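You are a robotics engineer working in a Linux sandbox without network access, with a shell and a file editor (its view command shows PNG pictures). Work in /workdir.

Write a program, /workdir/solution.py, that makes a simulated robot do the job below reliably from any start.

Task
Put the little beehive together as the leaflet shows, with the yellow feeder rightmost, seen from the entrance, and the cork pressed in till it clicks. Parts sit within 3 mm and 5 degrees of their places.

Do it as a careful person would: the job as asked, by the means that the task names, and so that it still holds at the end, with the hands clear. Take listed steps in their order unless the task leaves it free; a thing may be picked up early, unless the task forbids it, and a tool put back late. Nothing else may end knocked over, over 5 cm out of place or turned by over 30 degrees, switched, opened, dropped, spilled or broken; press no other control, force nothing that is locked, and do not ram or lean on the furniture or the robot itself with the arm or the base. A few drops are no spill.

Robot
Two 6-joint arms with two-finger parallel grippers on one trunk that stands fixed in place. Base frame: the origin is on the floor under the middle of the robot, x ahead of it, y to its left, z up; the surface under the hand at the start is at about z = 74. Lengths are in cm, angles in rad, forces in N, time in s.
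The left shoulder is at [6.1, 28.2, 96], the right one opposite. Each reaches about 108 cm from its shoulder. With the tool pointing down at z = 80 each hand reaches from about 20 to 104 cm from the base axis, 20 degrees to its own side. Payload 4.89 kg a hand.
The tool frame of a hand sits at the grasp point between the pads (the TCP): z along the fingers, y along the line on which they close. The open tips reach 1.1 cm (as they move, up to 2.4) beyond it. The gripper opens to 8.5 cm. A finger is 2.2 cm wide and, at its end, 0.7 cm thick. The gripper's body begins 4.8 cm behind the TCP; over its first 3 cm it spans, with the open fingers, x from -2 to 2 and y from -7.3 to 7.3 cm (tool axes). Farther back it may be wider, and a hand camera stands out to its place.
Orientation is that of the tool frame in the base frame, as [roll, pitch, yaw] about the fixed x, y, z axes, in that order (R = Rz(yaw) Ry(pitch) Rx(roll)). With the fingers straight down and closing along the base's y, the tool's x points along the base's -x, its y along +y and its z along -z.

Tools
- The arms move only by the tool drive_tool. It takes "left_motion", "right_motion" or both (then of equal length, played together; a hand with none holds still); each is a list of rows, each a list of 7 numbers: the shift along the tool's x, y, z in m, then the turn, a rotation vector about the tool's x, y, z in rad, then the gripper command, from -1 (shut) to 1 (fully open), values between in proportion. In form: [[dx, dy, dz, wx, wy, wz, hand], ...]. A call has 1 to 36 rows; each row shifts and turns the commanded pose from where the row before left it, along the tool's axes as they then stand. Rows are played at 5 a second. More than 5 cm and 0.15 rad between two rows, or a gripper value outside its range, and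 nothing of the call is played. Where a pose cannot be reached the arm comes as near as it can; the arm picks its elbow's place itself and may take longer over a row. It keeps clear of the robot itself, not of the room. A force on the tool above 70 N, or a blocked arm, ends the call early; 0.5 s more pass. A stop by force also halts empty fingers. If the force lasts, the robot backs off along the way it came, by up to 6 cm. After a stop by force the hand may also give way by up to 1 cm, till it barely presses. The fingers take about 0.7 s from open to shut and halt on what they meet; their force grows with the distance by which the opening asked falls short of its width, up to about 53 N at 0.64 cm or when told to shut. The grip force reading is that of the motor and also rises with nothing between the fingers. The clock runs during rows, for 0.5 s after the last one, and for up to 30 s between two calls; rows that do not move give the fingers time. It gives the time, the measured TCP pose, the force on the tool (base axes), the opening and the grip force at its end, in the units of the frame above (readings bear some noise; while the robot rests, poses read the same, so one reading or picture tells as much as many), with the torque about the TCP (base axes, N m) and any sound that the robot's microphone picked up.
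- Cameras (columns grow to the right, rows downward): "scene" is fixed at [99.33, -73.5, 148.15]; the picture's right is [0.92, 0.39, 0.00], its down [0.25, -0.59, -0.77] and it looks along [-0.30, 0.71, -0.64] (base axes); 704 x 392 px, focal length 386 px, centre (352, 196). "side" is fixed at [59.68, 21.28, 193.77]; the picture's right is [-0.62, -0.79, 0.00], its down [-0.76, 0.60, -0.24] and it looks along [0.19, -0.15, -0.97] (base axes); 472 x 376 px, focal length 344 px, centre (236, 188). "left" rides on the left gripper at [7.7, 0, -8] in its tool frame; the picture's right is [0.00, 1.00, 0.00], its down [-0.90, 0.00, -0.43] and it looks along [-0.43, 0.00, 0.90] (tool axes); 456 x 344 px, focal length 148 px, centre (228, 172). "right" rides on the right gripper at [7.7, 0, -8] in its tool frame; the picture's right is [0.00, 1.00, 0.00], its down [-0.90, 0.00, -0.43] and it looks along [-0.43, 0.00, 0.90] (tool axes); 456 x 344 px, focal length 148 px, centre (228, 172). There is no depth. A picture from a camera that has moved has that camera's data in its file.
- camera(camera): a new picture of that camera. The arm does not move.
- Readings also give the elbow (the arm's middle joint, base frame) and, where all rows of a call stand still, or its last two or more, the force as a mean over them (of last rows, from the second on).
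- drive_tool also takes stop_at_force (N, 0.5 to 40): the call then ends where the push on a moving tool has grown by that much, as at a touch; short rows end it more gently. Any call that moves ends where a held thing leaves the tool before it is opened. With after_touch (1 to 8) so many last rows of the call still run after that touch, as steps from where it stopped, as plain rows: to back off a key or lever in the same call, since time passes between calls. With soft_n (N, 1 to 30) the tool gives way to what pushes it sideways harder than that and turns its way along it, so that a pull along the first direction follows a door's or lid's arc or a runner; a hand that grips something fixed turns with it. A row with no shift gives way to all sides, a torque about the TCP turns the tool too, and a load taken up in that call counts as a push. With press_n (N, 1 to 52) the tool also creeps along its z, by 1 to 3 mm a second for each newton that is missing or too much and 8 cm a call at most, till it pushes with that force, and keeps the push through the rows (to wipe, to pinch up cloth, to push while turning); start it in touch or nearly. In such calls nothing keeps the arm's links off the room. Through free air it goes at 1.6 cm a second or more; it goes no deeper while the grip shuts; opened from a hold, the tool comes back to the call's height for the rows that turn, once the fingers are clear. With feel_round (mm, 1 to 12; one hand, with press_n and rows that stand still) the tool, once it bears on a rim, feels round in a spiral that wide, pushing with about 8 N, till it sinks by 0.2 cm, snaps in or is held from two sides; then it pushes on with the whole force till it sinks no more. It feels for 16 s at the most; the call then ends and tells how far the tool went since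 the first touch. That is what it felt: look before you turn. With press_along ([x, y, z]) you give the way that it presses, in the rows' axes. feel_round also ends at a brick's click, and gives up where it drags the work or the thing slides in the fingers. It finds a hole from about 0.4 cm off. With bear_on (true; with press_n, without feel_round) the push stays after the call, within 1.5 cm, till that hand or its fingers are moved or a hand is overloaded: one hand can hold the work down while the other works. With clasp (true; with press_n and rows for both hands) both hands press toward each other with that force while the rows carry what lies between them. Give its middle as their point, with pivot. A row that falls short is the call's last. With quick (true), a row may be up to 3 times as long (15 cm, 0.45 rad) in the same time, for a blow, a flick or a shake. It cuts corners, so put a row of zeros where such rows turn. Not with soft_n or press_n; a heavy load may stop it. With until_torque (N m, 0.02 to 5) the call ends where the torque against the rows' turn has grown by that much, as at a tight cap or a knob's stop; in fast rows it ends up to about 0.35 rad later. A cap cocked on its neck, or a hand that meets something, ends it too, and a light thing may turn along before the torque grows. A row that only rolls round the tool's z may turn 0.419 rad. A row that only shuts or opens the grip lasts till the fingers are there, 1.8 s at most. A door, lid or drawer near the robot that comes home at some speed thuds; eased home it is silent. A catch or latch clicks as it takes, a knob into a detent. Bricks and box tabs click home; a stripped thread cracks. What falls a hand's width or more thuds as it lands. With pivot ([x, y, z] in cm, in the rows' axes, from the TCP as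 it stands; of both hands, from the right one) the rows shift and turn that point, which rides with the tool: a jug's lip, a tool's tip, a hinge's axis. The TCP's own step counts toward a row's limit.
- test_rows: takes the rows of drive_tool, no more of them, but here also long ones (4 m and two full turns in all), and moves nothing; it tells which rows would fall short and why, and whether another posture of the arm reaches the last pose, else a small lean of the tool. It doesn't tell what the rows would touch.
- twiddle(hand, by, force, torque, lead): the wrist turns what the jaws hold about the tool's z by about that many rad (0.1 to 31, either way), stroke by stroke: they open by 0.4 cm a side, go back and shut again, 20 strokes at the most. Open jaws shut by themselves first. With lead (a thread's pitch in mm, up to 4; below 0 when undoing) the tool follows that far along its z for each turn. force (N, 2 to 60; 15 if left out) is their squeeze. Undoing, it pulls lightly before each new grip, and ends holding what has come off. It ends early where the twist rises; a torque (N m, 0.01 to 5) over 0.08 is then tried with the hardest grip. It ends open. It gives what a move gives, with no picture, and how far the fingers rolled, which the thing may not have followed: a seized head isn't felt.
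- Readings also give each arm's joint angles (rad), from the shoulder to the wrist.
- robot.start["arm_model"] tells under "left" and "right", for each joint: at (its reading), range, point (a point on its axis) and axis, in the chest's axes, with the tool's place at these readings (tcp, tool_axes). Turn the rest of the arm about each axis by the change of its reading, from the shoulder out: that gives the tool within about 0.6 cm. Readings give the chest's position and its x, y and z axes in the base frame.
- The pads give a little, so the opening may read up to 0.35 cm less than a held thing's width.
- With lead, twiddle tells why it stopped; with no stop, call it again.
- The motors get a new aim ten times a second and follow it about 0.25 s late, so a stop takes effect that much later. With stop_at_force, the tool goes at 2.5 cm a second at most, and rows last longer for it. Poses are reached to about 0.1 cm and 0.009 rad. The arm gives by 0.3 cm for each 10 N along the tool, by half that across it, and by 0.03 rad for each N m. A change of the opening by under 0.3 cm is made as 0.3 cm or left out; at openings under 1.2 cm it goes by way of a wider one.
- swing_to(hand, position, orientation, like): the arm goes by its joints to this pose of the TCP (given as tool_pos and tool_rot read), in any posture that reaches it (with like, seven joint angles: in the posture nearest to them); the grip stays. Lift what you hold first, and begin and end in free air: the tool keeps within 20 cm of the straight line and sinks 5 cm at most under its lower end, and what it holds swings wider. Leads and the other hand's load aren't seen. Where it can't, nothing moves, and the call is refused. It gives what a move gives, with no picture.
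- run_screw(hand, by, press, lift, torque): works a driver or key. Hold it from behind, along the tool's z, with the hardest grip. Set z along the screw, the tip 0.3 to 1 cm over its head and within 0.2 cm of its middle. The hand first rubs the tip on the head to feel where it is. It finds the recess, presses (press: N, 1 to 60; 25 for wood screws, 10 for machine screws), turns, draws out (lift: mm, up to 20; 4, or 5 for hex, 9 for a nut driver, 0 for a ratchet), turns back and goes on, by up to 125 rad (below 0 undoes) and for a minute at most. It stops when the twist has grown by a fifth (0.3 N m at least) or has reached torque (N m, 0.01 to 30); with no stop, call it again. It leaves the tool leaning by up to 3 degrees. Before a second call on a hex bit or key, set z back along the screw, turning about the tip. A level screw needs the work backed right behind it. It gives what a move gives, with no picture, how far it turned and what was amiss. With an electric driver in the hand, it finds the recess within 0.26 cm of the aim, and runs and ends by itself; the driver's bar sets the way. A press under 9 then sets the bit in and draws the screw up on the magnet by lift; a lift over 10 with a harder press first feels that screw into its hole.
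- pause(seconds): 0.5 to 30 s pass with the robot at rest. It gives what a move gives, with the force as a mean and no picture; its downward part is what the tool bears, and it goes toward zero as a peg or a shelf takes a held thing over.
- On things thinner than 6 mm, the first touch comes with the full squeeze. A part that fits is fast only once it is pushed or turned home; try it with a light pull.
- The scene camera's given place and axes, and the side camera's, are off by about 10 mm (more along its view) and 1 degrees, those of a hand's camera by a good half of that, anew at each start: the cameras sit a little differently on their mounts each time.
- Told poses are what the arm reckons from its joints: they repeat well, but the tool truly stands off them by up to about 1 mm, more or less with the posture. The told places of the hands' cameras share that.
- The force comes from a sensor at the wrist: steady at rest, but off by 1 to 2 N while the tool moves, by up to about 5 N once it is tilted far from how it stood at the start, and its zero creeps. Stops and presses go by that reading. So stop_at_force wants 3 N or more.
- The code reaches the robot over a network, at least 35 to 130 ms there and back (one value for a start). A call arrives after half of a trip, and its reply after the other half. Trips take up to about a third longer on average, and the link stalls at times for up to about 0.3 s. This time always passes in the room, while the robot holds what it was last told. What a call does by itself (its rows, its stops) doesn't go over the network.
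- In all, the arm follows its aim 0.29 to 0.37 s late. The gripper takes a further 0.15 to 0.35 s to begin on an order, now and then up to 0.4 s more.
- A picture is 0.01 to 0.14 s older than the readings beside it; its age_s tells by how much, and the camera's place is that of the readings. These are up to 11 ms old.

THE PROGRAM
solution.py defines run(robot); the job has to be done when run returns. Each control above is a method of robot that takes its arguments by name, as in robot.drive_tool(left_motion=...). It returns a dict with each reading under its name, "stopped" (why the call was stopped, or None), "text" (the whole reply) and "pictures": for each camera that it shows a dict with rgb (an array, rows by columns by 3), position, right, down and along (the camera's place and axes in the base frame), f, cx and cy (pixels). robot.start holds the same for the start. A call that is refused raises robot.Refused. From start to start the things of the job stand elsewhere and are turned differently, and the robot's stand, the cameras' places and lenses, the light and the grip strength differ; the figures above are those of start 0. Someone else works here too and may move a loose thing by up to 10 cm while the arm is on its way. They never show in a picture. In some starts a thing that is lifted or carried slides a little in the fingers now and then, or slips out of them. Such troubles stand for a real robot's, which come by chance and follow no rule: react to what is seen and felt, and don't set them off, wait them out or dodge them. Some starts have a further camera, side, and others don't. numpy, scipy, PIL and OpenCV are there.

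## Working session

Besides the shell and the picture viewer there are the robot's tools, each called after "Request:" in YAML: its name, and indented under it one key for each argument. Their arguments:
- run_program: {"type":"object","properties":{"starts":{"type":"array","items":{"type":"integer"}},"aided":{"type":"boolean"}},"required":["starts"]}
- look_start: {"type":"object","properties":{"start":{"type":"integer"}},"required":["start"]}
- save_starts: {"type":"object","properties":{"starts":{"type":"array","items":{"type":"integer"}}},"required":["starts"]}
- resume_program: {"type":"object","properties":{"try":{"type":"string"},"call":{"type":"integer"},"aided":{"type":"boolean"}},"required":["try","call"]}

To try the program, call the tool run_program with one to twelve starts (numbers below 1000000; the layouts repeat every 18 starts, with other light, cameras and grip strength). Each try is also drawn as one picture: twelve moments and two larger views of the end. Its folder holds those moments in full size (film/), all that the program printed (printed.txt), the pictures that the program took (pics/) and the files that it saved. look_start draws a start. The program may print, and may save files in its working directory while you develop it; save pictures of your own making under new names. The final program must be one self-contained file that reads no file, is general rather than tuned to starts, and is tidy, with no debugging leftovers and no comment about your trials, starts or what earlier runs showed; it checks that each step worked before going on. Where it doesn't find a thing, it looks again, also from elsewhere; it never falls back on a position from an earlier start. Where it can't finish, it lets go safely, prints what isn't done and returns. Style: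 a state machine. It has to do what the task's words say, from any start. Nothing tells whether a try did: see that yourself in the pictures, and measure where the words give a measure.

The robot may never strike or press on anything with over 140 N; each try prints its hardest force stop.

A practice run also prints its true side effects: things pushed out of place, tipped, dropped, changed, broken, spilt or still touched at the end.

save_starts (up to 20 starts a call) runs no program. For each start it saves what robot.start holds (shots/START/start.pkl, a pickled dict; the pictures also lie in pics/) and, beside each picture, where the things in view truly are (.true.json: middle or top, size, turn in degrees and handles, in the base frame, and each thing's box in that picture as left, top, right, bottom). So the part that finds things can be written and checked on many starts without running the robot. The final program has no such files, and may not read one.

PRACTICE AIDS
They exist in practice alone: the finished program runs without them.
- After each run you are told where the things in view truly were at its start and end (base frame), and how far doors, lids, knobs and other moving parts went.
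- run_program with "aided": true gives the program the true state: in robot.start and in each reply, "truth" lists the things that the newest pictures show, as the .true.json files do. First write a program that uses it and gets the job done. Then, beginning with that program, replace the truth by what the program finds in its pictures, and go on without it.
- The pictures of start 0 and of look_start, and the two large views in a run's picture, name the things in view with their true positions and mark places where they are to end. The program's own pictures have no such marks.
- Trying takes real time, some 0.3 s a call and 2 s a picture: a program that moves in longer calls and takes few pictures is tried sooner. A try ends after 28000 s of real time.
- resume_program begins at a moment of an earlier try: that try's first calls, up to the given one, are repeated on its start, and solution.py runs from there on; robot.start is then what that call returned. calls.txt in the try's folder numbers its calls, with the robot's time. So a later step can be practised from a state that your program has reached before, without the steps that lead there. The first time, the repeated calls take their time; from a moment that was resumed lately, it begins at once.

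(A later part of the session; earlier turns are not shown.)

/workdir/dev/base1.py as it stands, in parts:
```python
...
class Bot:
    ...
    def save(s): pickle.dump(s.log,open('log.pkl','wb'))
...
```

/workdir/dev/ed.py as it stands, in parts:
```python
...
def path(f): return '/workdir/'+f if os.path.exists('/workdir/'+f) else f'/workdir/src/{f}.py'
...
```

View /workdir/runs/040_start172/film.png

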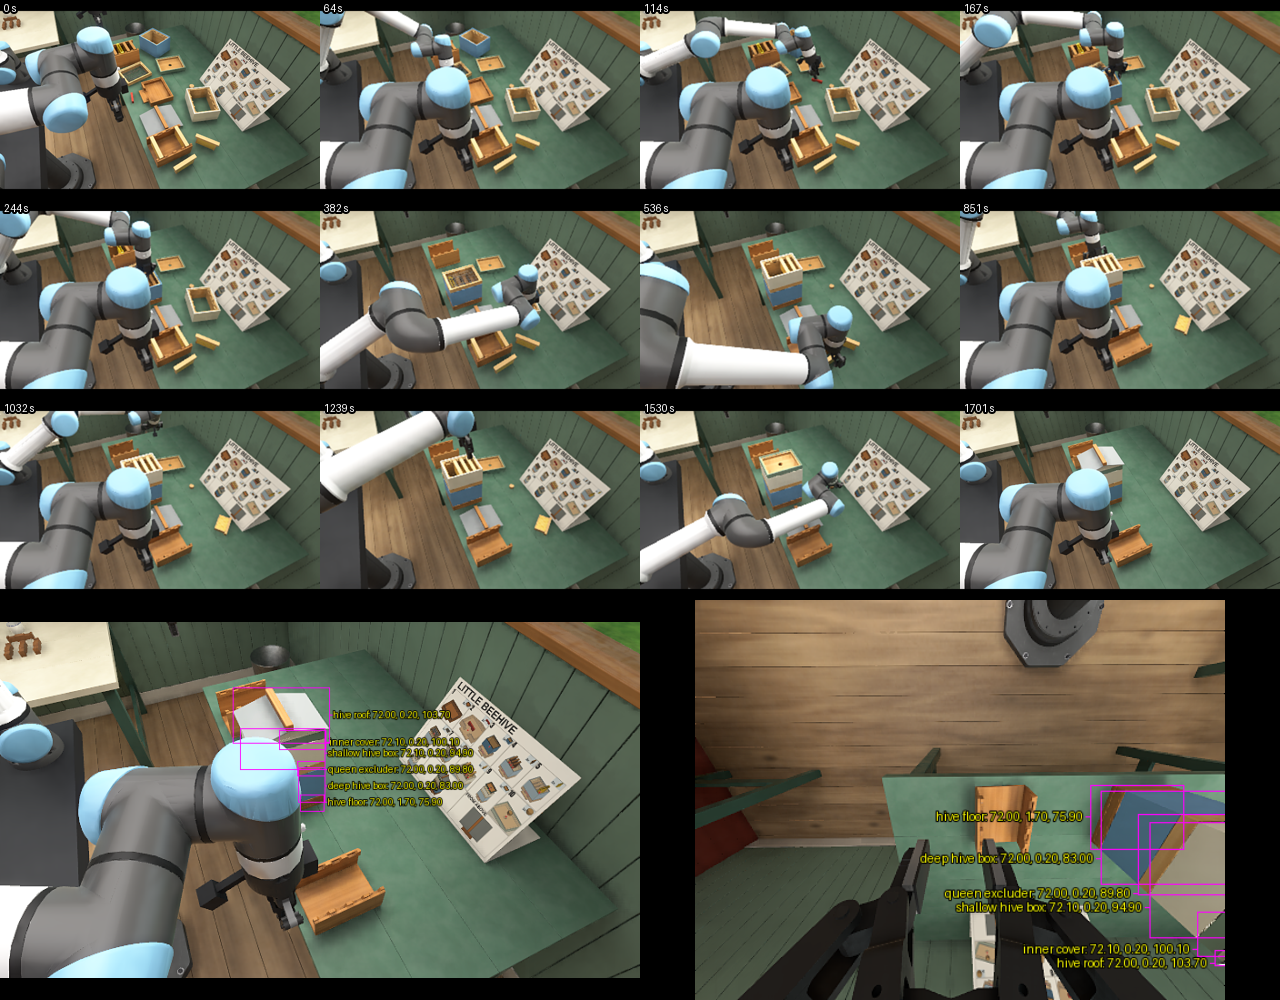

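View /workdir/runs/040_start174/film.png

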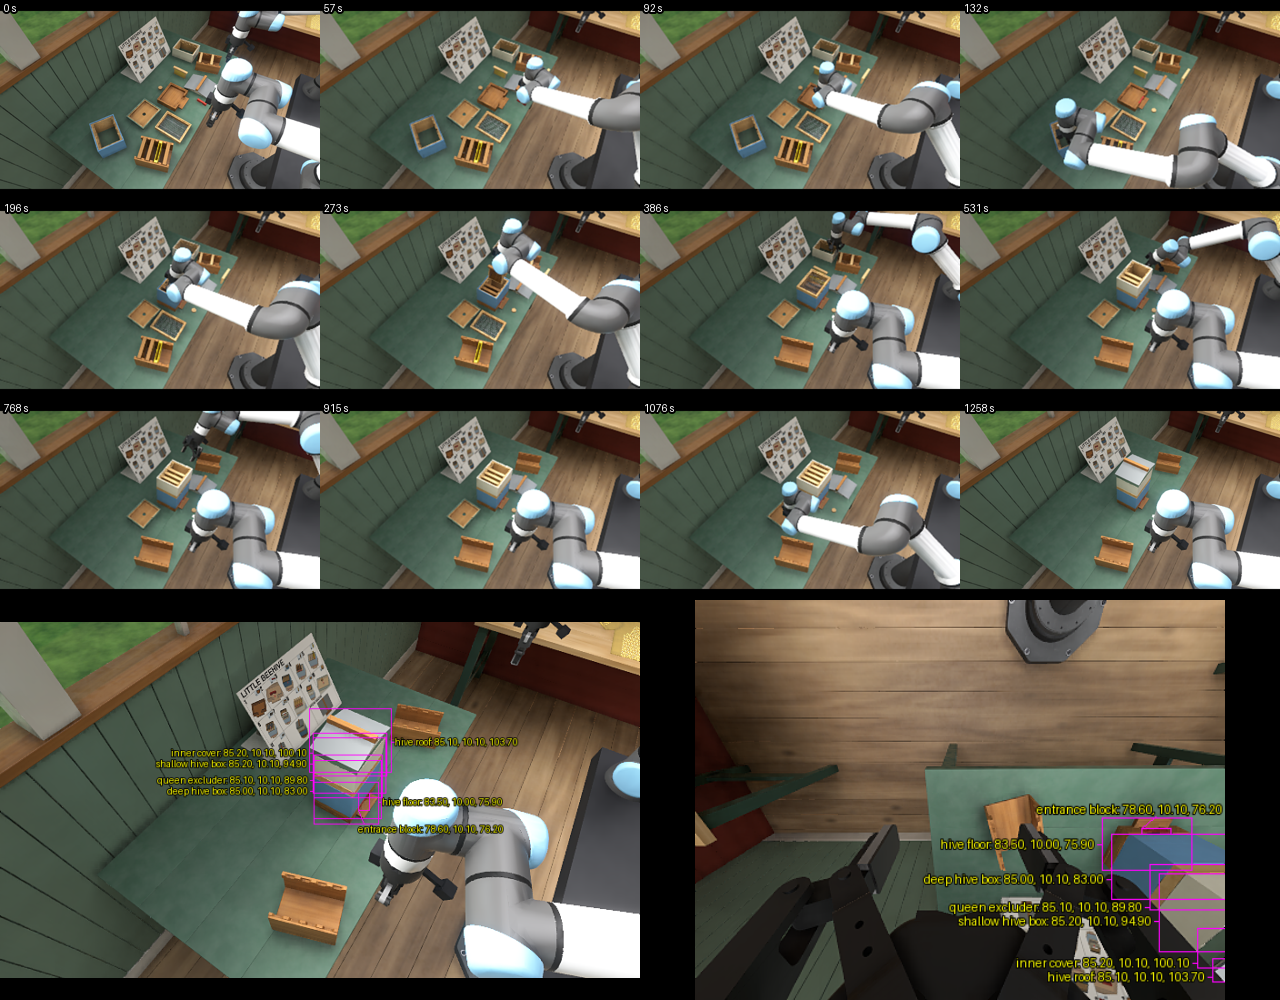

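```bash
cd /workdir && python3 dev/ver.py <<'EOF'
171: hive floor middle [81.1, -0.1, 75.9], turned -93.0 degrees; entrance block middle [76.2, 0.1, 76.2], turned 87.0 degrees; deep hive box middle [82.6, -0.2, 83.0], turned -93.0 degrees; deep frame middle [82.9, 5.1, 83.1], turned -93.0 degrees; deep frame middle [82.7, 1.5, 83.1], turned -93.0 degrees; deep frame middle [82.5, -1.9, 83.1], turned -93.0 degrees; frame feeder middle [82.3, -5.5, 83.1], turned -93.0 degrees; queen excluder middle [82.6, -0.1, 89.8], turned -93.0 degrees; shallow hive box middle [82.7, -0.1, 94.9], turned -93.0 degrees; shallow frame middle [83.0, 5.1, 95.0], turned 87.0 degrees; shallow frame middle [82.5, -1.8, 95.0], turned 87.0 degrees; shallow frame middle [82.7, 1.7, 95.0], turned 87.0 degrees; shallow frame middle [82.4, -5.3, 95.0], turned -93.0 degrees; inner cover middle [82.7, -0.1, 100.1], turned 87.0 degrees; hive roof middle [82.6, -0.1, 103.7], turned -93.0 degrees; cork bung middle [82.7, -0.1, 99.9], turned 48.0 degrees
172: hive floor middle [72.0, 1.7, 75.9], turned 179.0 degrees; entrance block middle [71.9, 6.5, 76.2], turned 179.0 degrees; deep hive box middle [72.0, 0.2, 83.0], turned -1.0 degrees; deep frame middle [77.4, 0.2, 83.1], turned -1.0 degrees; deep frame middle [70.3, 0.3, 83.1], turned 0.0 degrees; deep frame middle [73.9, 0.3, 83.1], turned -1.0 degrees; frame feeder middle [66.9, 0.3, 83.1], turned 0.0 degrees; queen excluder middle [72.0, 0.2, 89.8], turned 0.0 degrees; shallow hive box middle [72.1, 0.2, 94.9], turned 0.0 degrees; shallow frame middle [73.9, 0.3, 95.0], turned 0.0 degrees; shallow frame middle [70.4, 0.2, 95.0], turned 0.0 degrees; shallow frame middle [66.9, 0.2, 95.0], turned 180.0 degrees; shallow frame middle [77.4, 0.3, 95.0],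 turned 0.0 degrees; inner cover middle [72.1, 0.2, 100.1], turned 0.0 degrees; hive roof middle [72.0, 0.2, 103.7], turned 0.0 degrees; cork bung middle [72.1, 0.2, 99.9], turned 81.0 degrees
173: hive floor middle [83.5, 10.0, 75.9], turned -90.0 degrees; entrance block middle [78.6, 10.0, 76.2], turned 90.0 degrees; deep hive box middle [85.1, 9.9, 83.0], turned -90.0 degrees; deep frame middle [85.0, 15.2, 83.1], turned -90.0 degrees; deep frame middle [85.2, 11.7, 83.1], turned -90.0 degrees; deep frame middle [85.2, 8.2, 83.1], turned -90.0 degrees; frame feeder middle [85.2, 4.7, 83.1], turned -90.0 degrees; queen excluder middle [85.1, 9.9, 89.8], turned -90.0 degrees; shallow hive box middle [85.2, 9.9, 94.9], turned 90.0 degrees; shallow frame middle [85.2, 11.6, 95.0], turned 90.0 degrees; shallow frame middle [85.2, 15.2, 95.0], turned 90.0 degrees; shallow frame middle [85.2, 8.1, 95.0], turned -90.0 degrees; shallow frame middle [85.2, 4.6, 95.0], turned -90.0 degrees; inner cover middle [85.2, 9.9, 100.1], turned -90.0 degrees; hive roof middle [85.2, 10.0, 103.7], turned -90.0 degrees; cork bung middle [85.2, 9.9, 99.9], turned 27.0 degrees
174: hive floor middle [83.5, 10.0, 75.9], turned -90.0 degrees; entrance block middle [78.6, 10.1, 76.2], turned -90.0 degrees; deep hive box middle [85.0, 10.1, 83.0], turned -90.0 degrees; deep frame middle [85.1, 15.4, 83.1], turned -90.0 degrees; deep frame middle [84.9, 8.4, 83.1], turned 90.0 degrees; deep frame middle [85.1, 12.0, 83.1], turned 90.0 degrees; frame feeder middle [85.1, 4.8, 83.1], turned 89.0 degrees; queen excluder middle [85.1, 10.1, 89.8], turned -90.0 degrees; shallow hive box middle [85.2, 10.1, 94.9], turned -90.0 degrees; shallow frame middle [85.2, 4.9, 95.0], turned -90.0 degrees; shallow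 frame middle [85.1, 11.9, 95.0], turned 90.0 degrees; shallow frame middle [85.3, 15.4, 95.0], turned -90.0 degrees; shallow frame middle [85.2, 8.3, 95.0], turned 90.0 degrees; inner cover middle [85.2, 10.1, 100.1], turned 90.0 degrees; hive roof middle [85.1, 10.1, 103.7], turned 90.0 degrees; cork bung middle [85.2, 10.1, 99.9], turned -92.0 degrees
175: hive floor middle [81.5, 4.0, 75.9], turned 90.0 degrees; entrance block middle [86.4, 4.1, 76.2], turned 89.0 degrees; deep hive box middle [80.0, 4.0, 83.0], turned -90.0 degrees; deep frame middle [80.1, -1.2, 83.1], turned -90.0 degrees; deep frame middle [79.9, 2.2, 83.1], turned -90.0 degrees; deep frame middle [80.1, 5.8, 83.1], turned -90.0 degrees; frame feeder middle [80.0, 9.3, 83.1], turned -90.0 degrees; queen excluder middle [80.1, 4.0, 89.8], turned -90.0 degrees; shallow hive box middle [80.2, 4.0, 94.9], turned -90.0 degrees; shallow frame middle [80.1, 2.2, 95.0], turned 89.0 degrees; shallow frame middle [80.1, 5.7, 95.0], turned 90.0 degrees; shallow frame middle [80.2, 9.3, 95.0], turned -90.0 degrees; shallow frame middle [80.0, -1.2, 95.0], turned -91.0 degrees; inner cover middle [80.2, 4.0, 100.1], turned -91.0 degrees; hive roof middle [80.2, 4.1, 103.7], turned -91.0 degrees; cork bung middle [80.2, 4.0, 99.9], turned 73.0 degrees
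176: hive floor middle [74.0, -0.5, 75.9], turned -180.0 degrees; entrance block middle [74.0, 4.3, 76.2], turned 0.0 degrees; deep hive box middle [74.0, -2.0, 83.0], turned 0.0 degrees; deep frame middle [72.2, -2.0, 83.1], turned 0.0 degrees; deep frame middle [79.3, -2.0, 83.1], turned 0.0 degrees; deep frame middle [75.8, -1.9, 83.1], turned 0.0 degrees; frame feeder middle [68.8, -2.0, 83.1], turned 0.0 degrees; queen excluder middle [74.0, -2.1, 89.8], turned 0.0 degrees; shallow hive box middle [74.0, -2.1, 94.9], turned -180.0 degrees; shallow frame middle [79.2, -2.0, 95.0], turned 0.0 degrees; shallow frame middle [72.3, -2.1, 95.0], turned -180.0 degrees; shallow frame middle [68.8, -2.1, 95.0], turned 0.0 degrees; shallow frame middle [75.8, -2.0, 95.0], turned -180.0 degrees; inner cover middle [74.0, -2.0, 100.1], turned -180.0 degrees; hive roof middle [74.0, -2.0, 103.7], turned 0.0 degrees; cork bung middle [74.0, -2.0, 99.9], turned 31.0 degrees
177: hive floor middle [78.5, 0.3, 75.9], turned -90.0 degrees; entrance block middle [73.6, 0.3, 76.2], turned 90.0 degrees; deep hive box middle [80.0, 0.4, 83.0], turned 90.0 degrees; deep frame middle [80.0, 5.6, 83.1], turned -90.0 degrees; deep frame middle [80.0, 2.1, 83.1], turned -90.0 degrees; deep frame middle [80.1, -1.3, 83.1], turned -90.0 degrees; frame feeder middle [80.1, -4.8, 83.1], turned -90.0 degrees; queen excluder middle [79.9, 0.3, 89.8], turned -90.0 degrees; shallow hive box middle [79.9, 0.3, 94.9], turned 90.0 degrees; shallow frame middle [79.9, -1.4, 95.0], turned 90.0 degrees; shallow frame middle [79.8, 2.0, 95.0], turned 91.0 degrees; shallow frame middle [79.8, 5.5, 95.0], turned 90.0 degrees; shallow frame middle [79.9, -4.9, 95.0], turned 90.0 degrees; inner cover middle [79.9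, 0.3, 100.1], turned -90.0 degrees; hive roof middle [80.0, 0.3, 103.7], turned -90.0 degrees; cork bung middle [79.9, 0.3, 99.9], turned -94.0 degrees
178: hive floor middle [87.0, -4.1, 75.9], turned -91.0 degrees; entrance block middle [82.2, -4.1, 76.2], turned 89.0 degrees; deep hive box middle [88.5, -4.1, 83.0], turned 89.0 degrees; deep frame middle [88.6, 1.2, 83.1], turned -91.0 degrees; deep frame middle [88.5, -2.3, 83.1], turned -91.0 degrees; deep frame middle [88.5, -5.8, 83.1], turned -91.0 degrees; frame feeder middle [88.4, -9.3, 83.1], turned -91.0 degrees; queen excluder middle [88.5, -4.1, 89.8], turned -91.0 degrees; shallow hive box middle [88.5, -4.2, 94.9], turned -92.0 degrees; shallow frame middle [88.6, -2.3, 95.0], turned 88.0 degrees; shallow frame middle [88.4, -5.8, 95.0], turned 88.0 degrees; shallow frame middle [88.3, -9.4, 95.0], turned 89.0 degrees; shallow frame middle [88.8, 1.1, 95.0], turned 88.0 degrees; inner cover middle [88.6, -4.1, 100.1], turned 88.0 degrees; hive roof middle [88.5, -4.2, 103.7], turned -92.0 degrees; cork bung middle [88.6, -4.1, 99.9], turned 107.0 degrees
179: hive floor middle [74.1, 1.6, 75.9], turned 180.0 degrees; entrance block middle [74.1, 6.5, 76.2], turned 0.0 degrees; deep hive box middle [74.1, 0.1, 83.0], turned -1.0 degrees; deep frame middle [79.4, 0.1, 83.1], turned -1.0 degrees; deep frame middle [72.4, 0.2, 83.1], turned -1.0 degrees; deep frame middle [75.9, 0.1, 83.1], turned -1.0 degrees; frame feeder middle [68.9, 0.1, 83.1], turned -1.0 degrees; queen excluder middle [74.1, 0.2, 89.8], turned -1.0 degrees; shallow hive box middle [74.1, 0.3, 94.9], turned -1.0 degrees; shallow frame middle [75.9, 0.3, 95.0], turned -1.0 degrees; shallow frame middle [68.9, 0.3, 95.0], turned -1.0 degrees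; shallow frame middle [72.4, 0.2, 95.0], turned -1.0 degrees; shallow frame middle [79.4, 0.2, 95.0], turned 179.0 degrees; inner cover middle [74.1, 0.3, 100.1], turned -1.0 degrees; hive roof middle [74.1, 0.3, 103.7], turned -1.0 degrees; cork bung middle [74.1, 0.3, 99.9], turned -105.0 degrees
180: hive floor middle [81.9, 9.7, 75.9], turned -85.0 degrees; entrance block middle [77.0, 9.2, 76.2], turned 95.0 degrees; deep hive box middle [83.5, 9.9, 83.0], turned 95.0 degrees; deep frame middle [83.3, 11.6, 83.1], turned -85.0 degrees; deep frame middle [83.6, 8.1, 83.1], turned -85.0 degrees; deep frame middle [82.9, 15.1, 83.1], turned -85.0 degrees; frame feeder middle [83.9, 4.7, 83.1], turned -84.0 degrees; queen excluder middle [83.4, 9.8, 89.8], turned -84.0 degrees; shallow hive box middle [83.4, 9.8, 94.9], turned 96.0 degrees; shallow frame middle [82.9, 15.0, 95.0], turned 96.0 degrees; shallow frame middle [83.5, 8.1, 95.0], turned 96.0 degrees; shallow frame middle [83.8, 4.6, 95.0], turned 96.0 degrees; shallow frame middle [83.3, 11.6, 95.0], turned 96.0 degrees; inner cover middle [83.4, 9.8, 100.1], turned -84.0 degrees; hive roof middle [83.3, 9.8, 103.7], turned 96.0 degrees; cork bung middle [83.4, 9.8, 99.9], turned 10.0 degrees
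181: hive floor middle [77.4, 0.3, 75.9], turned 105.0 degrees; entrance block middle [82.2, 1.6, 76.2], turned -75.0 degrees; deep hive box middle [76.0, -0.1, 83.0], turned -74.0 degrees; deep frame middle [77.4, -5.1, 83.1], turned -74.0 degrees; deep frame middle [76.5, -1.8, 83.1], turned -74.0 degrees; deep frame middle [75.5, 1.5, 83.1], turned -74.0 degrees; frame feeder middle [74.6, 4.9, 83.1], turned -74.0 degrees; queen excluder middle [76.0, 0.0, 89.8], turned -74.0 degrees; shallow hive box middle [76.0, 0.0, 94.9], turned -74.0 degrees; shallow frame middle [75.5, 1.7, 95.0], turned 106.0 degrees; shallow frame middle [76.6, -1.7, 95.0], turned 106.0 degrees; shallow frame middle [77.4, -4.9, 95.0], turned -74.0 degrees; shallow frame middle [74.5, 5.0, 95.0], turned 106.0 degrees; inner cover middle [76.0, 0.0, 100.1], turned -74.0 degrees; hive roof middle [76.0, 0.0, 103.7], turned -74.0 degrees; cork bung middle [76.0, 0.0, 99.9], turned 95.0 degrees
182: hive floor middle [80.5, 5.4, 75.9], turned 84.0 degrees; entrance block middle [85.4, 4.9, 76.2], turned -96.0 degrees; deep hive box middle [79.1, 5.5, 83.0], turned 84.0 degrees; deep frame middle [79.3, 7.2, 83.1], turned -97.0 degrees; deep frame middle [78.5, 0.2, 83.1], turned -97.0 degrees; deep frame middle [78.9, 3.7, 83.1], turned -96.0 degrees; frame feeder middle [79.6, 10.7, 83.1], turned -97.0 degrees; queen excluder middle [79.0, 5.6, 89.8], turned -96.0 degrees; shallow hive box middle [79.0, 5.6, 94.9], turned -96.0 degrees; shallow frame middle [79.6, 10.8, 95.0], turned -97.0 degrees; shallow frame middle [79.2, 7.4, 95.0], turned -97.0 degrees; shallow frame middle [78.8, 3.9, 95.0], turned -96.0 degrees; shallow frame middle [78.4, 0.4, 95.0], turned 84.0 degrees; inner cover middle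 [79.1, 5.7, 100.1], turned 84.0 degrees; hive roof middle [79.0, 5.7, 103.7], turned -96.0 degrees; cork bung middle [79.1, 5.7, 99.9], turned 167.0 degrees
EOF
for n in 171 172 173 174 175 176 177 178 179 180 181 182; do python3 - $n <<'EOF'
import sys
n=sys.argv[1]; L=[l.split() for l in open(f'/workdir/runs/040_start{n}/calls.txt') if l[0].isdigit()]
gaps=[(int(b[0]),round(float(a[1]))) for a,b in zip(L,L[1:]) if float(b[1])-float(a[1])>28]
print(n,gaps)
EOF
done
```

```text
171 16 parts; off support 0.12, off floor 0.14, height 0.05, turn 0 feeder x 5.3 cork [np.float64(99.9)]
172 16 parts; off support 0.21, off floor 0.26, height 0.05, turn 1 feeder x 5.1 cork [np.float64(99.9)]
173 16 parts; off support 0.14, off floor 0.25, height 0.05, turn 0 feeder x 5.3 cork [np.float64(99.9)]
174 16 parts; off support 0.18, off floor 0.34, height 0.05, turn 1 feeder x 5.2 cork [np.float64(99.9)]
175 16 parts; off support 0.21, off floor 0.22, height 0.05, turn 1 feeder x 5.3 cork [np.float64(99.9)]
176 16 parts; off support 0.11, off floor 0.11, height 0.05, turn 0 feeder x 5.2 cork [np.float64(99.9)]
177 16 parts; off support 0.14, off floor 0.21, height 0.05, turn 1 feeder x 5.1 cork [np.float64(99.9)]
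178 16 parts; off support 0.16, off floor 0.21, height 0.05, turn 1 feeder x 5.2 cork [np.float64(99.9)]
179 16 parts; off support 0.14, off floor 0.21, height 0.05, turn 1 feeder x 5.2 cork [np.float64(99.9)]
180 16 parts; off support 0.15, off floor 0.13, height 0.05, turn 1 feeder x 5.2 cork [np.float64(99.9)]
181 16 parts; off support 0.15, off floor 0.27, height 0.05, turn 1 feeder x 5.2 cork [np.float64(99.9)]
182 16 parts; off support 0.14, off floor 0.17, height 0.05, turn 1 feeder x 5.2 cork [np.float64(99.9)]
171 [(204, 375)]
172 [(23, 26), (516, 1342)]
173 []
174 [(340, 564), (367, 639), (388, 735), (405, 810), (422, 881)]
175 [(23, 27)]
176 [(23, 28)]
177 [(23, 27), (68, 138)]
178 [(23, 27)]
179 [(23, 27), (268, 510)]
180 [(320, 578)]
181 [(23, 30), (36, 88)]
182 [(233, 387)]
```

```bash
cd /workdir && cat > /tmp/cs.py <<'EOF'
import sys,glob,os
from PIL import Image,ImageDraw
run,a,b,out=sys.argv[1],float(sys.argv[2]),float(sys.argv[3]),sys.argv[4]
cams=[l.split() for l in open(f'/workdir/runs/{run}/calls.txt') if l[0].isdigit() and l.split()[-1]=='camera']
fs=sorted(f for f in glob.glob(f'/workdir/runs/{run}/pics/*.png') if not os.path.basename(f).startswith('000'))
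print(len(cams),len(fs))
sel=[(c,f) for c,f in zip(cams,fs) if a<=float(c[1])<=b][:12]
S=Image.new('RGB',(4*400,3*302))
for i,(c,f) in enumerate(sel):
    im=Image.open(f).convert('RGB').resize((400,302)); ImageDraw.Draw(im).text((4,4),f'call {c[0]} {c[1]}s {os.path.basename(f)}',fill=(255,255,0))
    S.paste(im,(i%4*400,i//4*302))
S.save(out)
EOF
python3 /tmp/cs.py 040_start174 520 760 /tmp/a174.png; python3 /tmp/cs.py 040_start172 525 760 /tmp/a172.png
```

```text
178 178
224 224
```

View /tmp/a174.png

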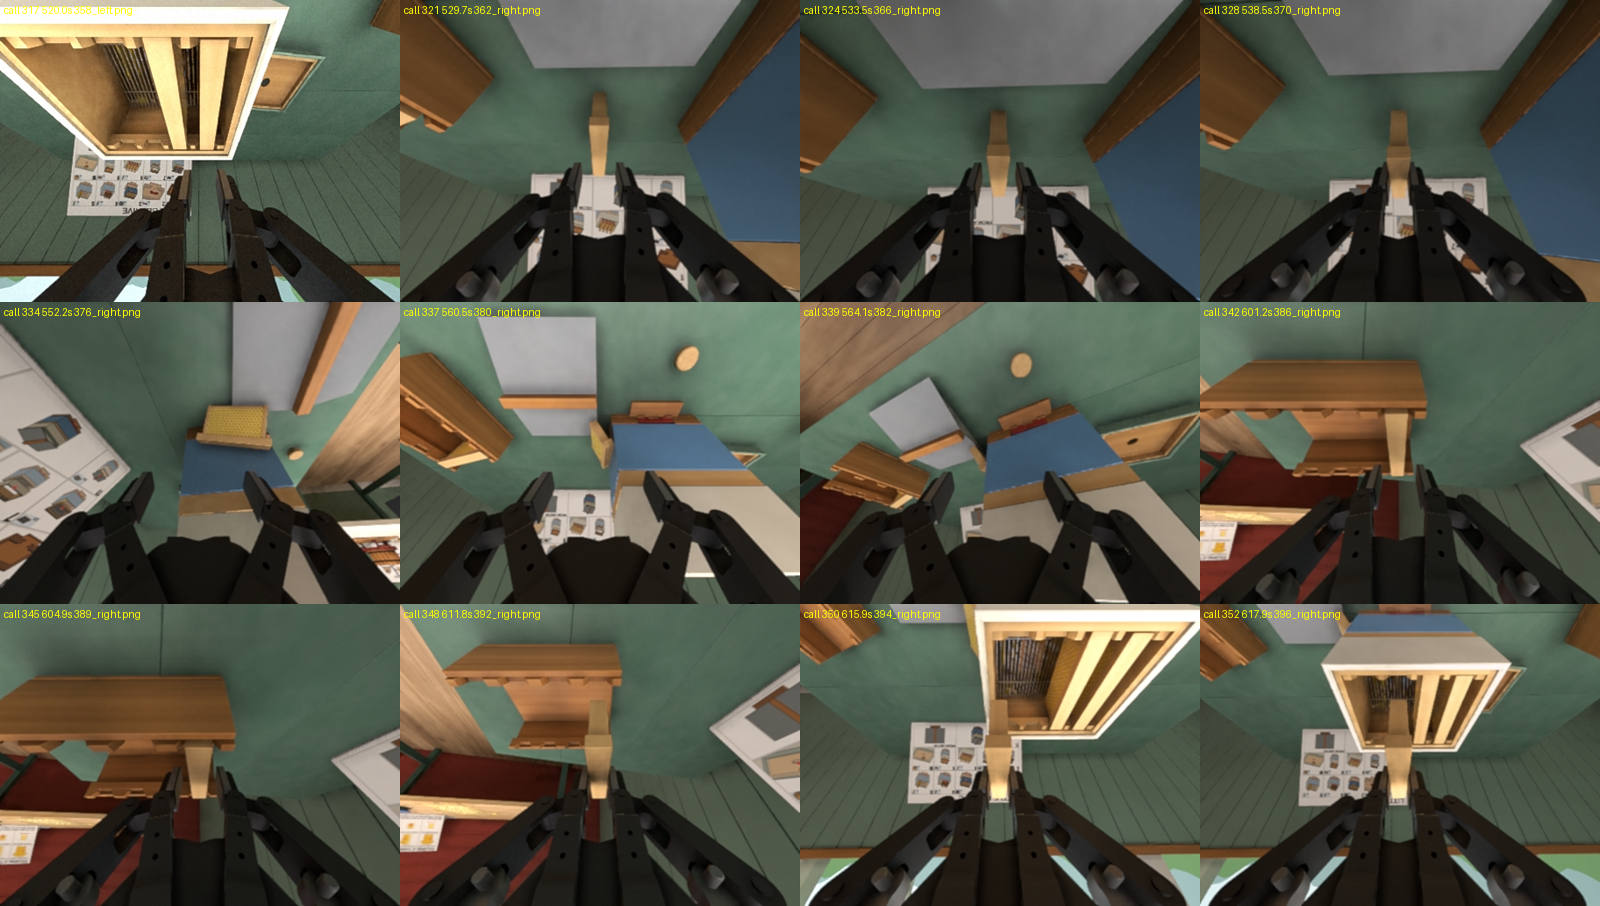

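View /tmp/a172.png

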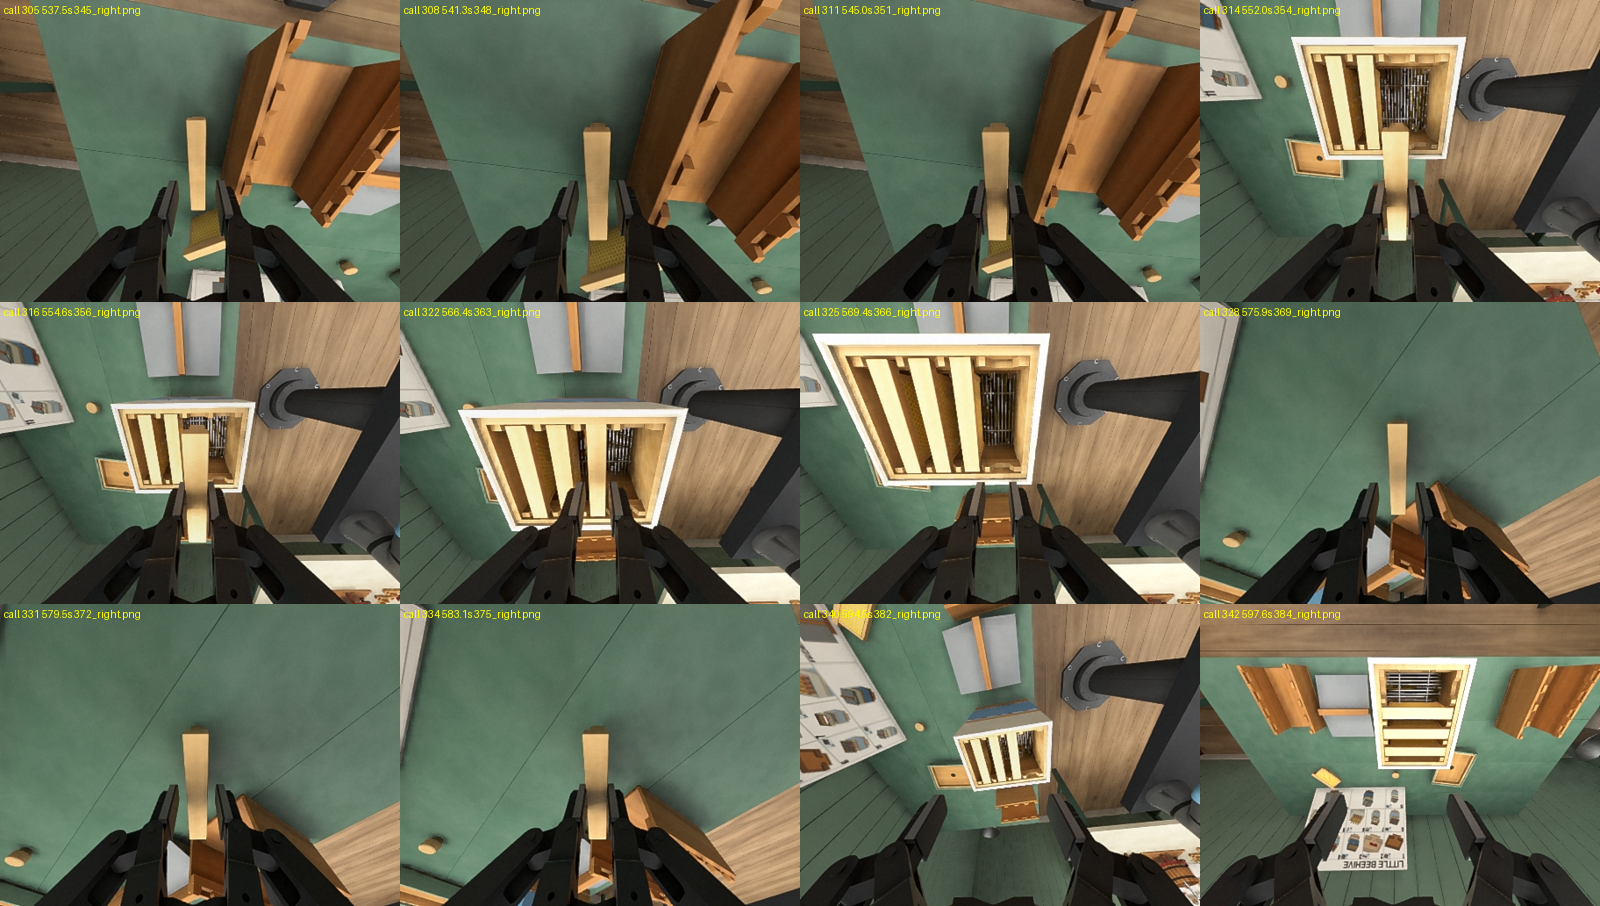

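```bash
cd /workdir && export OMP_NUM_THREADS=1 && cat > /tmp/op.py <<'EOF'
"""pictures after the survey taken with wide-open fingers = search or inspection"""
import glob,os,sys,json,numpy as np
sys.dont_write_bytecode=True
sys.path.insert(0,'/workdir'); import solution as S
from PIL import Image
for n in range(171,183):
    run=f'040_start{n}'
    cams=[l.split() for l in open(f'runs/{run}/calls.txt') if l[0].isdigit() and l.split()[-1]=='camera']
    fs=sorted(f for f in glob.glob(f'runs/{run}/pics/*.png') if not os.path.basename(f).startswith('000'))
    G=[np.array(Image.open(f).convert('L'),float) for f in fs]; hand=[f.split('_')[-1] for f in fs]
    out=[]
    for h in set(hand):
        ref=np.array([g for g,k in zip(G[:10],hand) if k==h])[:,200:]
        thr=np.percentile(ref.max(axis=0),25); dark=ref.max(axis=0)<thr; bright=np.median(ref,axis=0)>1.6*thr
        for c,g,k in list(zip(cams,G,hand))[10:]:
            if k==h and (g[200:][dark]<1.3*thr).mean()>0.97: out.append(round(float(c[1])))
    print(n,len(fs),sorted(out))
EOF
python3 /tmp/op.py; cmp solution.py runs/040_start182/solution.py && echo "solution.py is the one that ran"; grep -n -i -E "start [0-9]|trial|run 0|earlier run|TODO|XXX" solution.py; ls /workdir
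```

```text
171 137 [236, 239, 242, 370, 372, 375]
172 224 [504, 508, 512, 594, 598, 601, 633, 641, 650, 678, 682, 685, 713, 718, 721, 746, 749, 752, 778, 783, 789, 810, 812, 816, 839, 846, 851, 877, 880, 882, 910, 913, 917, 936, 940, 944, 967, 969, 972, 1000, 1005, 1010, 1032, 1036, 1039, 1078, 1082, 1085, 1112, 1117, 1121, 1148, 1153, 1158, 1180, 1184, 1187, 1211, 1214, 1216, 1235, 1239, 1242, 1271, 1278, 1284, 1311, 1314, 1317, 1337, 1340, 1342, 1547, 1558, 1563]
173 120 []
174 178 [552, 560, 564, 699, 703, 705, 726, 733, 735, 798, 806, 810, 873, 879, 881, 967, 972, 976, 1185, 1188, 1192]
175 135 [474, 477, 480]
176 137 []
177 138 [131, 134, 138]
178 124 []
179 144 [246, 249, 252, 299, 304, 307, 503, 508, 510]
180 125 [564, 574, 578]
181 132 [81, 85, 88]
182 137 [381, 385, 387]
solution.py is the one that ran
build.sh
dev
pics
runs
shots
solution.py
src
src_old
start0
tr.sh
```

```bash
cd /workdir && cat > /tmp/ev.py <<'EOF'
import glob,os
from PIL import Image,ImageDraw
E=[(171,236),(171,370),(172,504),(172,1547),(174,1185),(175,474),(177,131),(179,246),(179,299),(179,503),(180,564),(181,81),(182,381)]
for part,EE in enumerate((E[:7],E[7:])):
    W,H=300,226; S=Image.new('RGB',(5*W,len(EE)*H))
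    for r,(n,t) in enumerate(EE):
        run=f'040_start{n}'
        cams=[l.split() for l in open(f'runs/{run}/calls.txt') if l[0].isdigit() and l.split()[-1]=='camera']
        fs=sorted(f for f in glob.glob(f'runs/{run}/pics/*.png') if not os.path.basename(f).startswith('000'))
        k=min(range(len(cams)),key=lambda i:abs(float(cams[i][1])-t))
        for c,i in enumerate(range(k-3,k+2)):
            im=Image.open(fs[i]).convert('RGB').resize((W,H)); d=ImageDraw.Draw(im); d.rectangle((0,0,150,13),fill=(0,0,0)); d.text((2,1),f'{n} call {cams[i][0]} {cams[i][1]}s',fill=(255,255,0))
            S.paste(im,(c*W,r*H))
    S.save(f'/tmp/ev{part}.png')
EOF
python3 /tmp/ev.py
```

```text
(no output)
```

View /tmp/ev0.png

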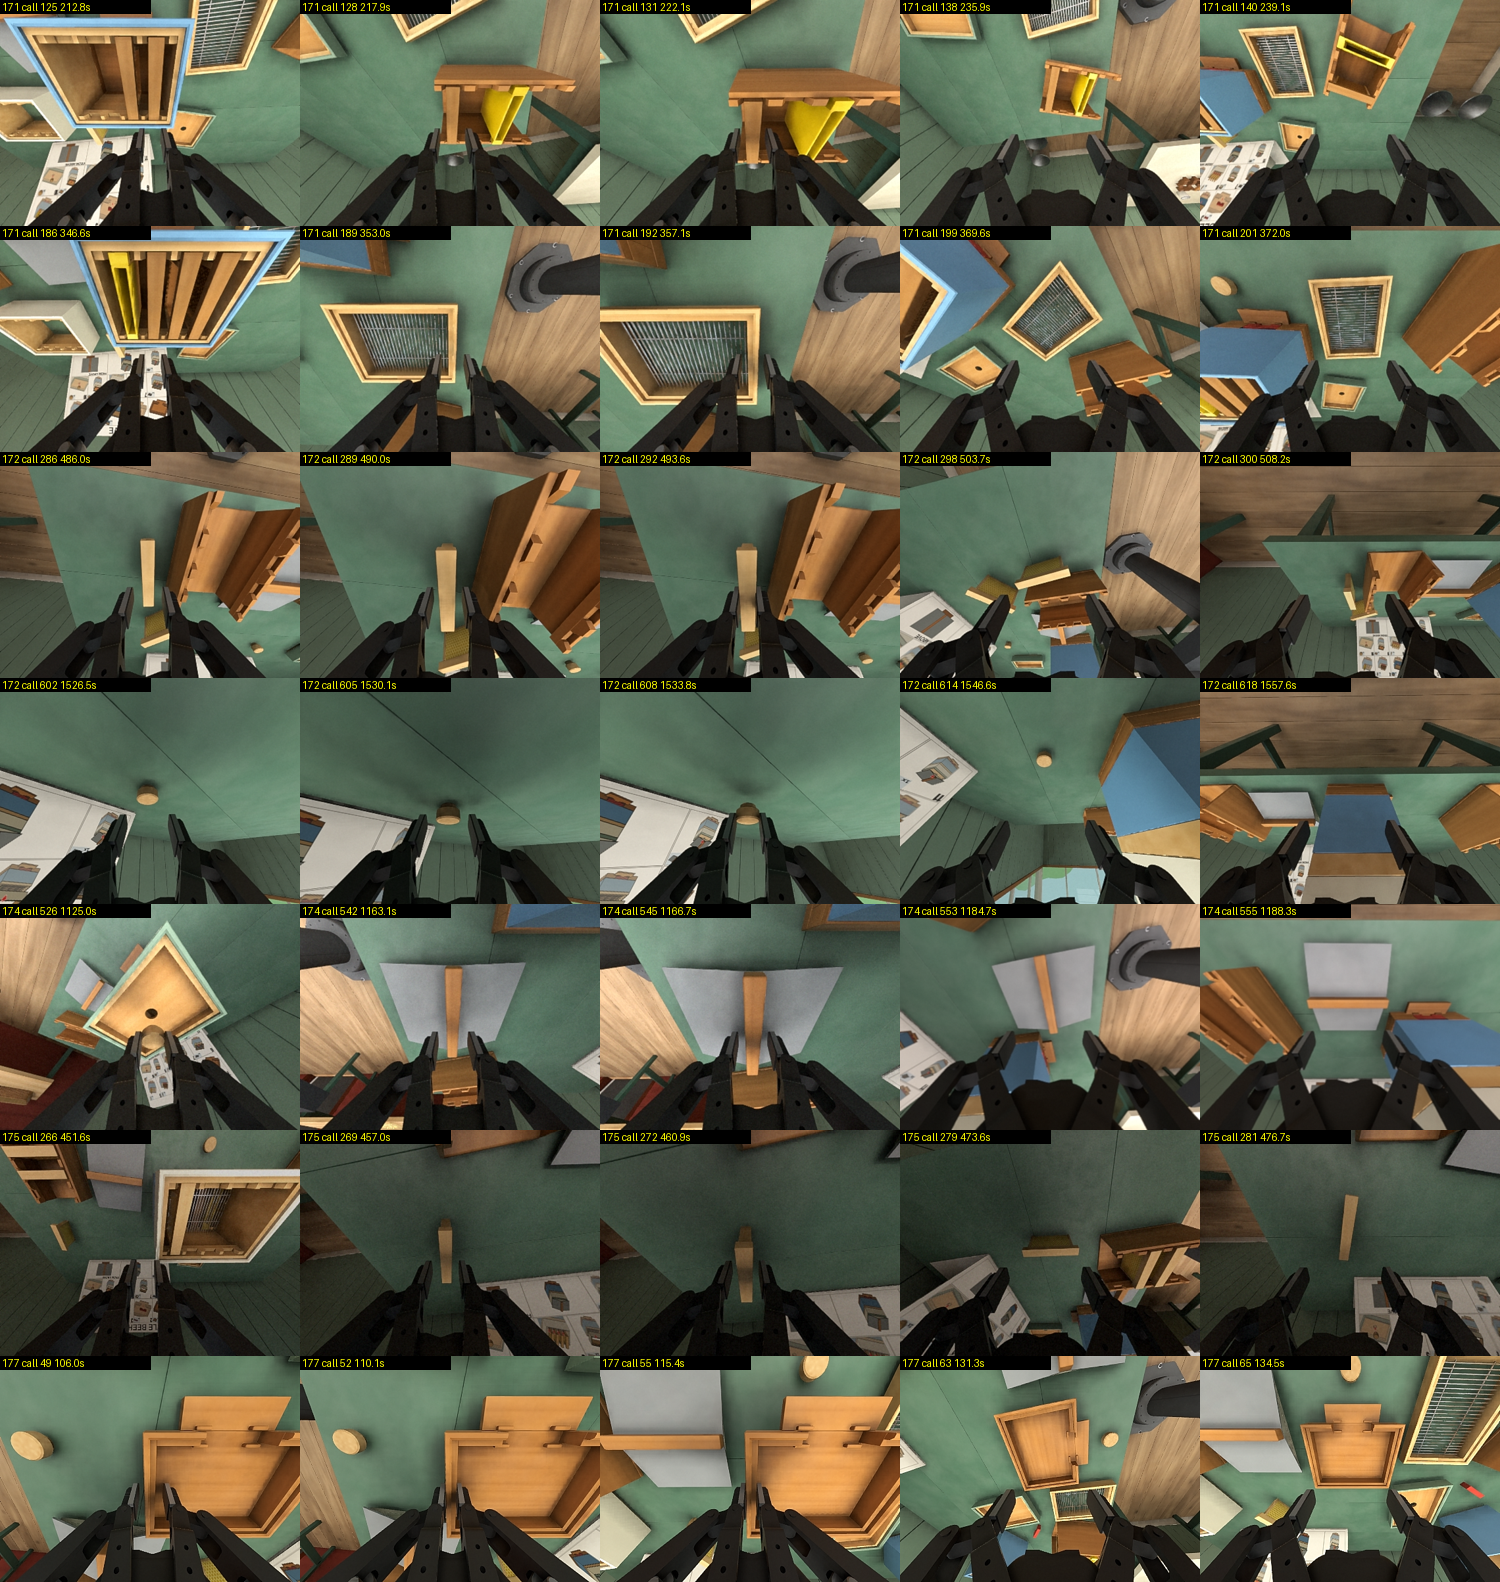

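View /tmp/ev1.png

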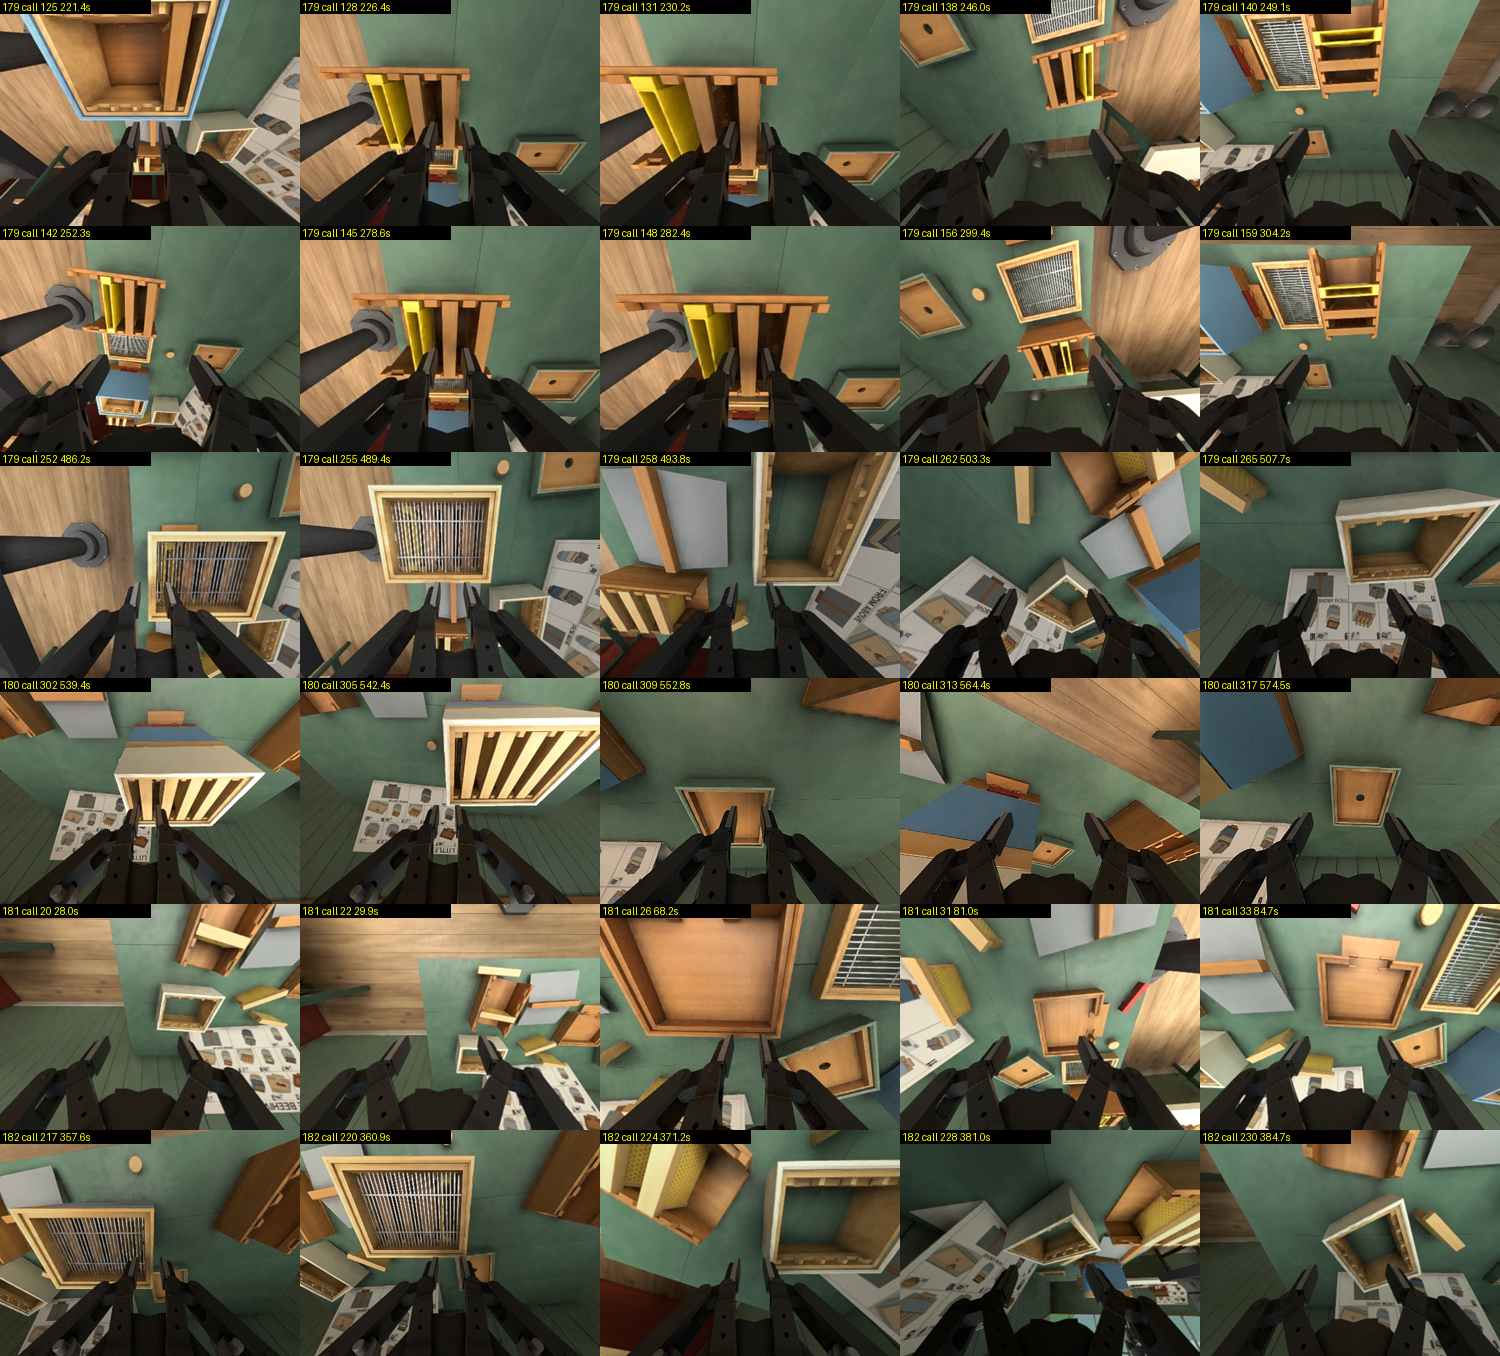

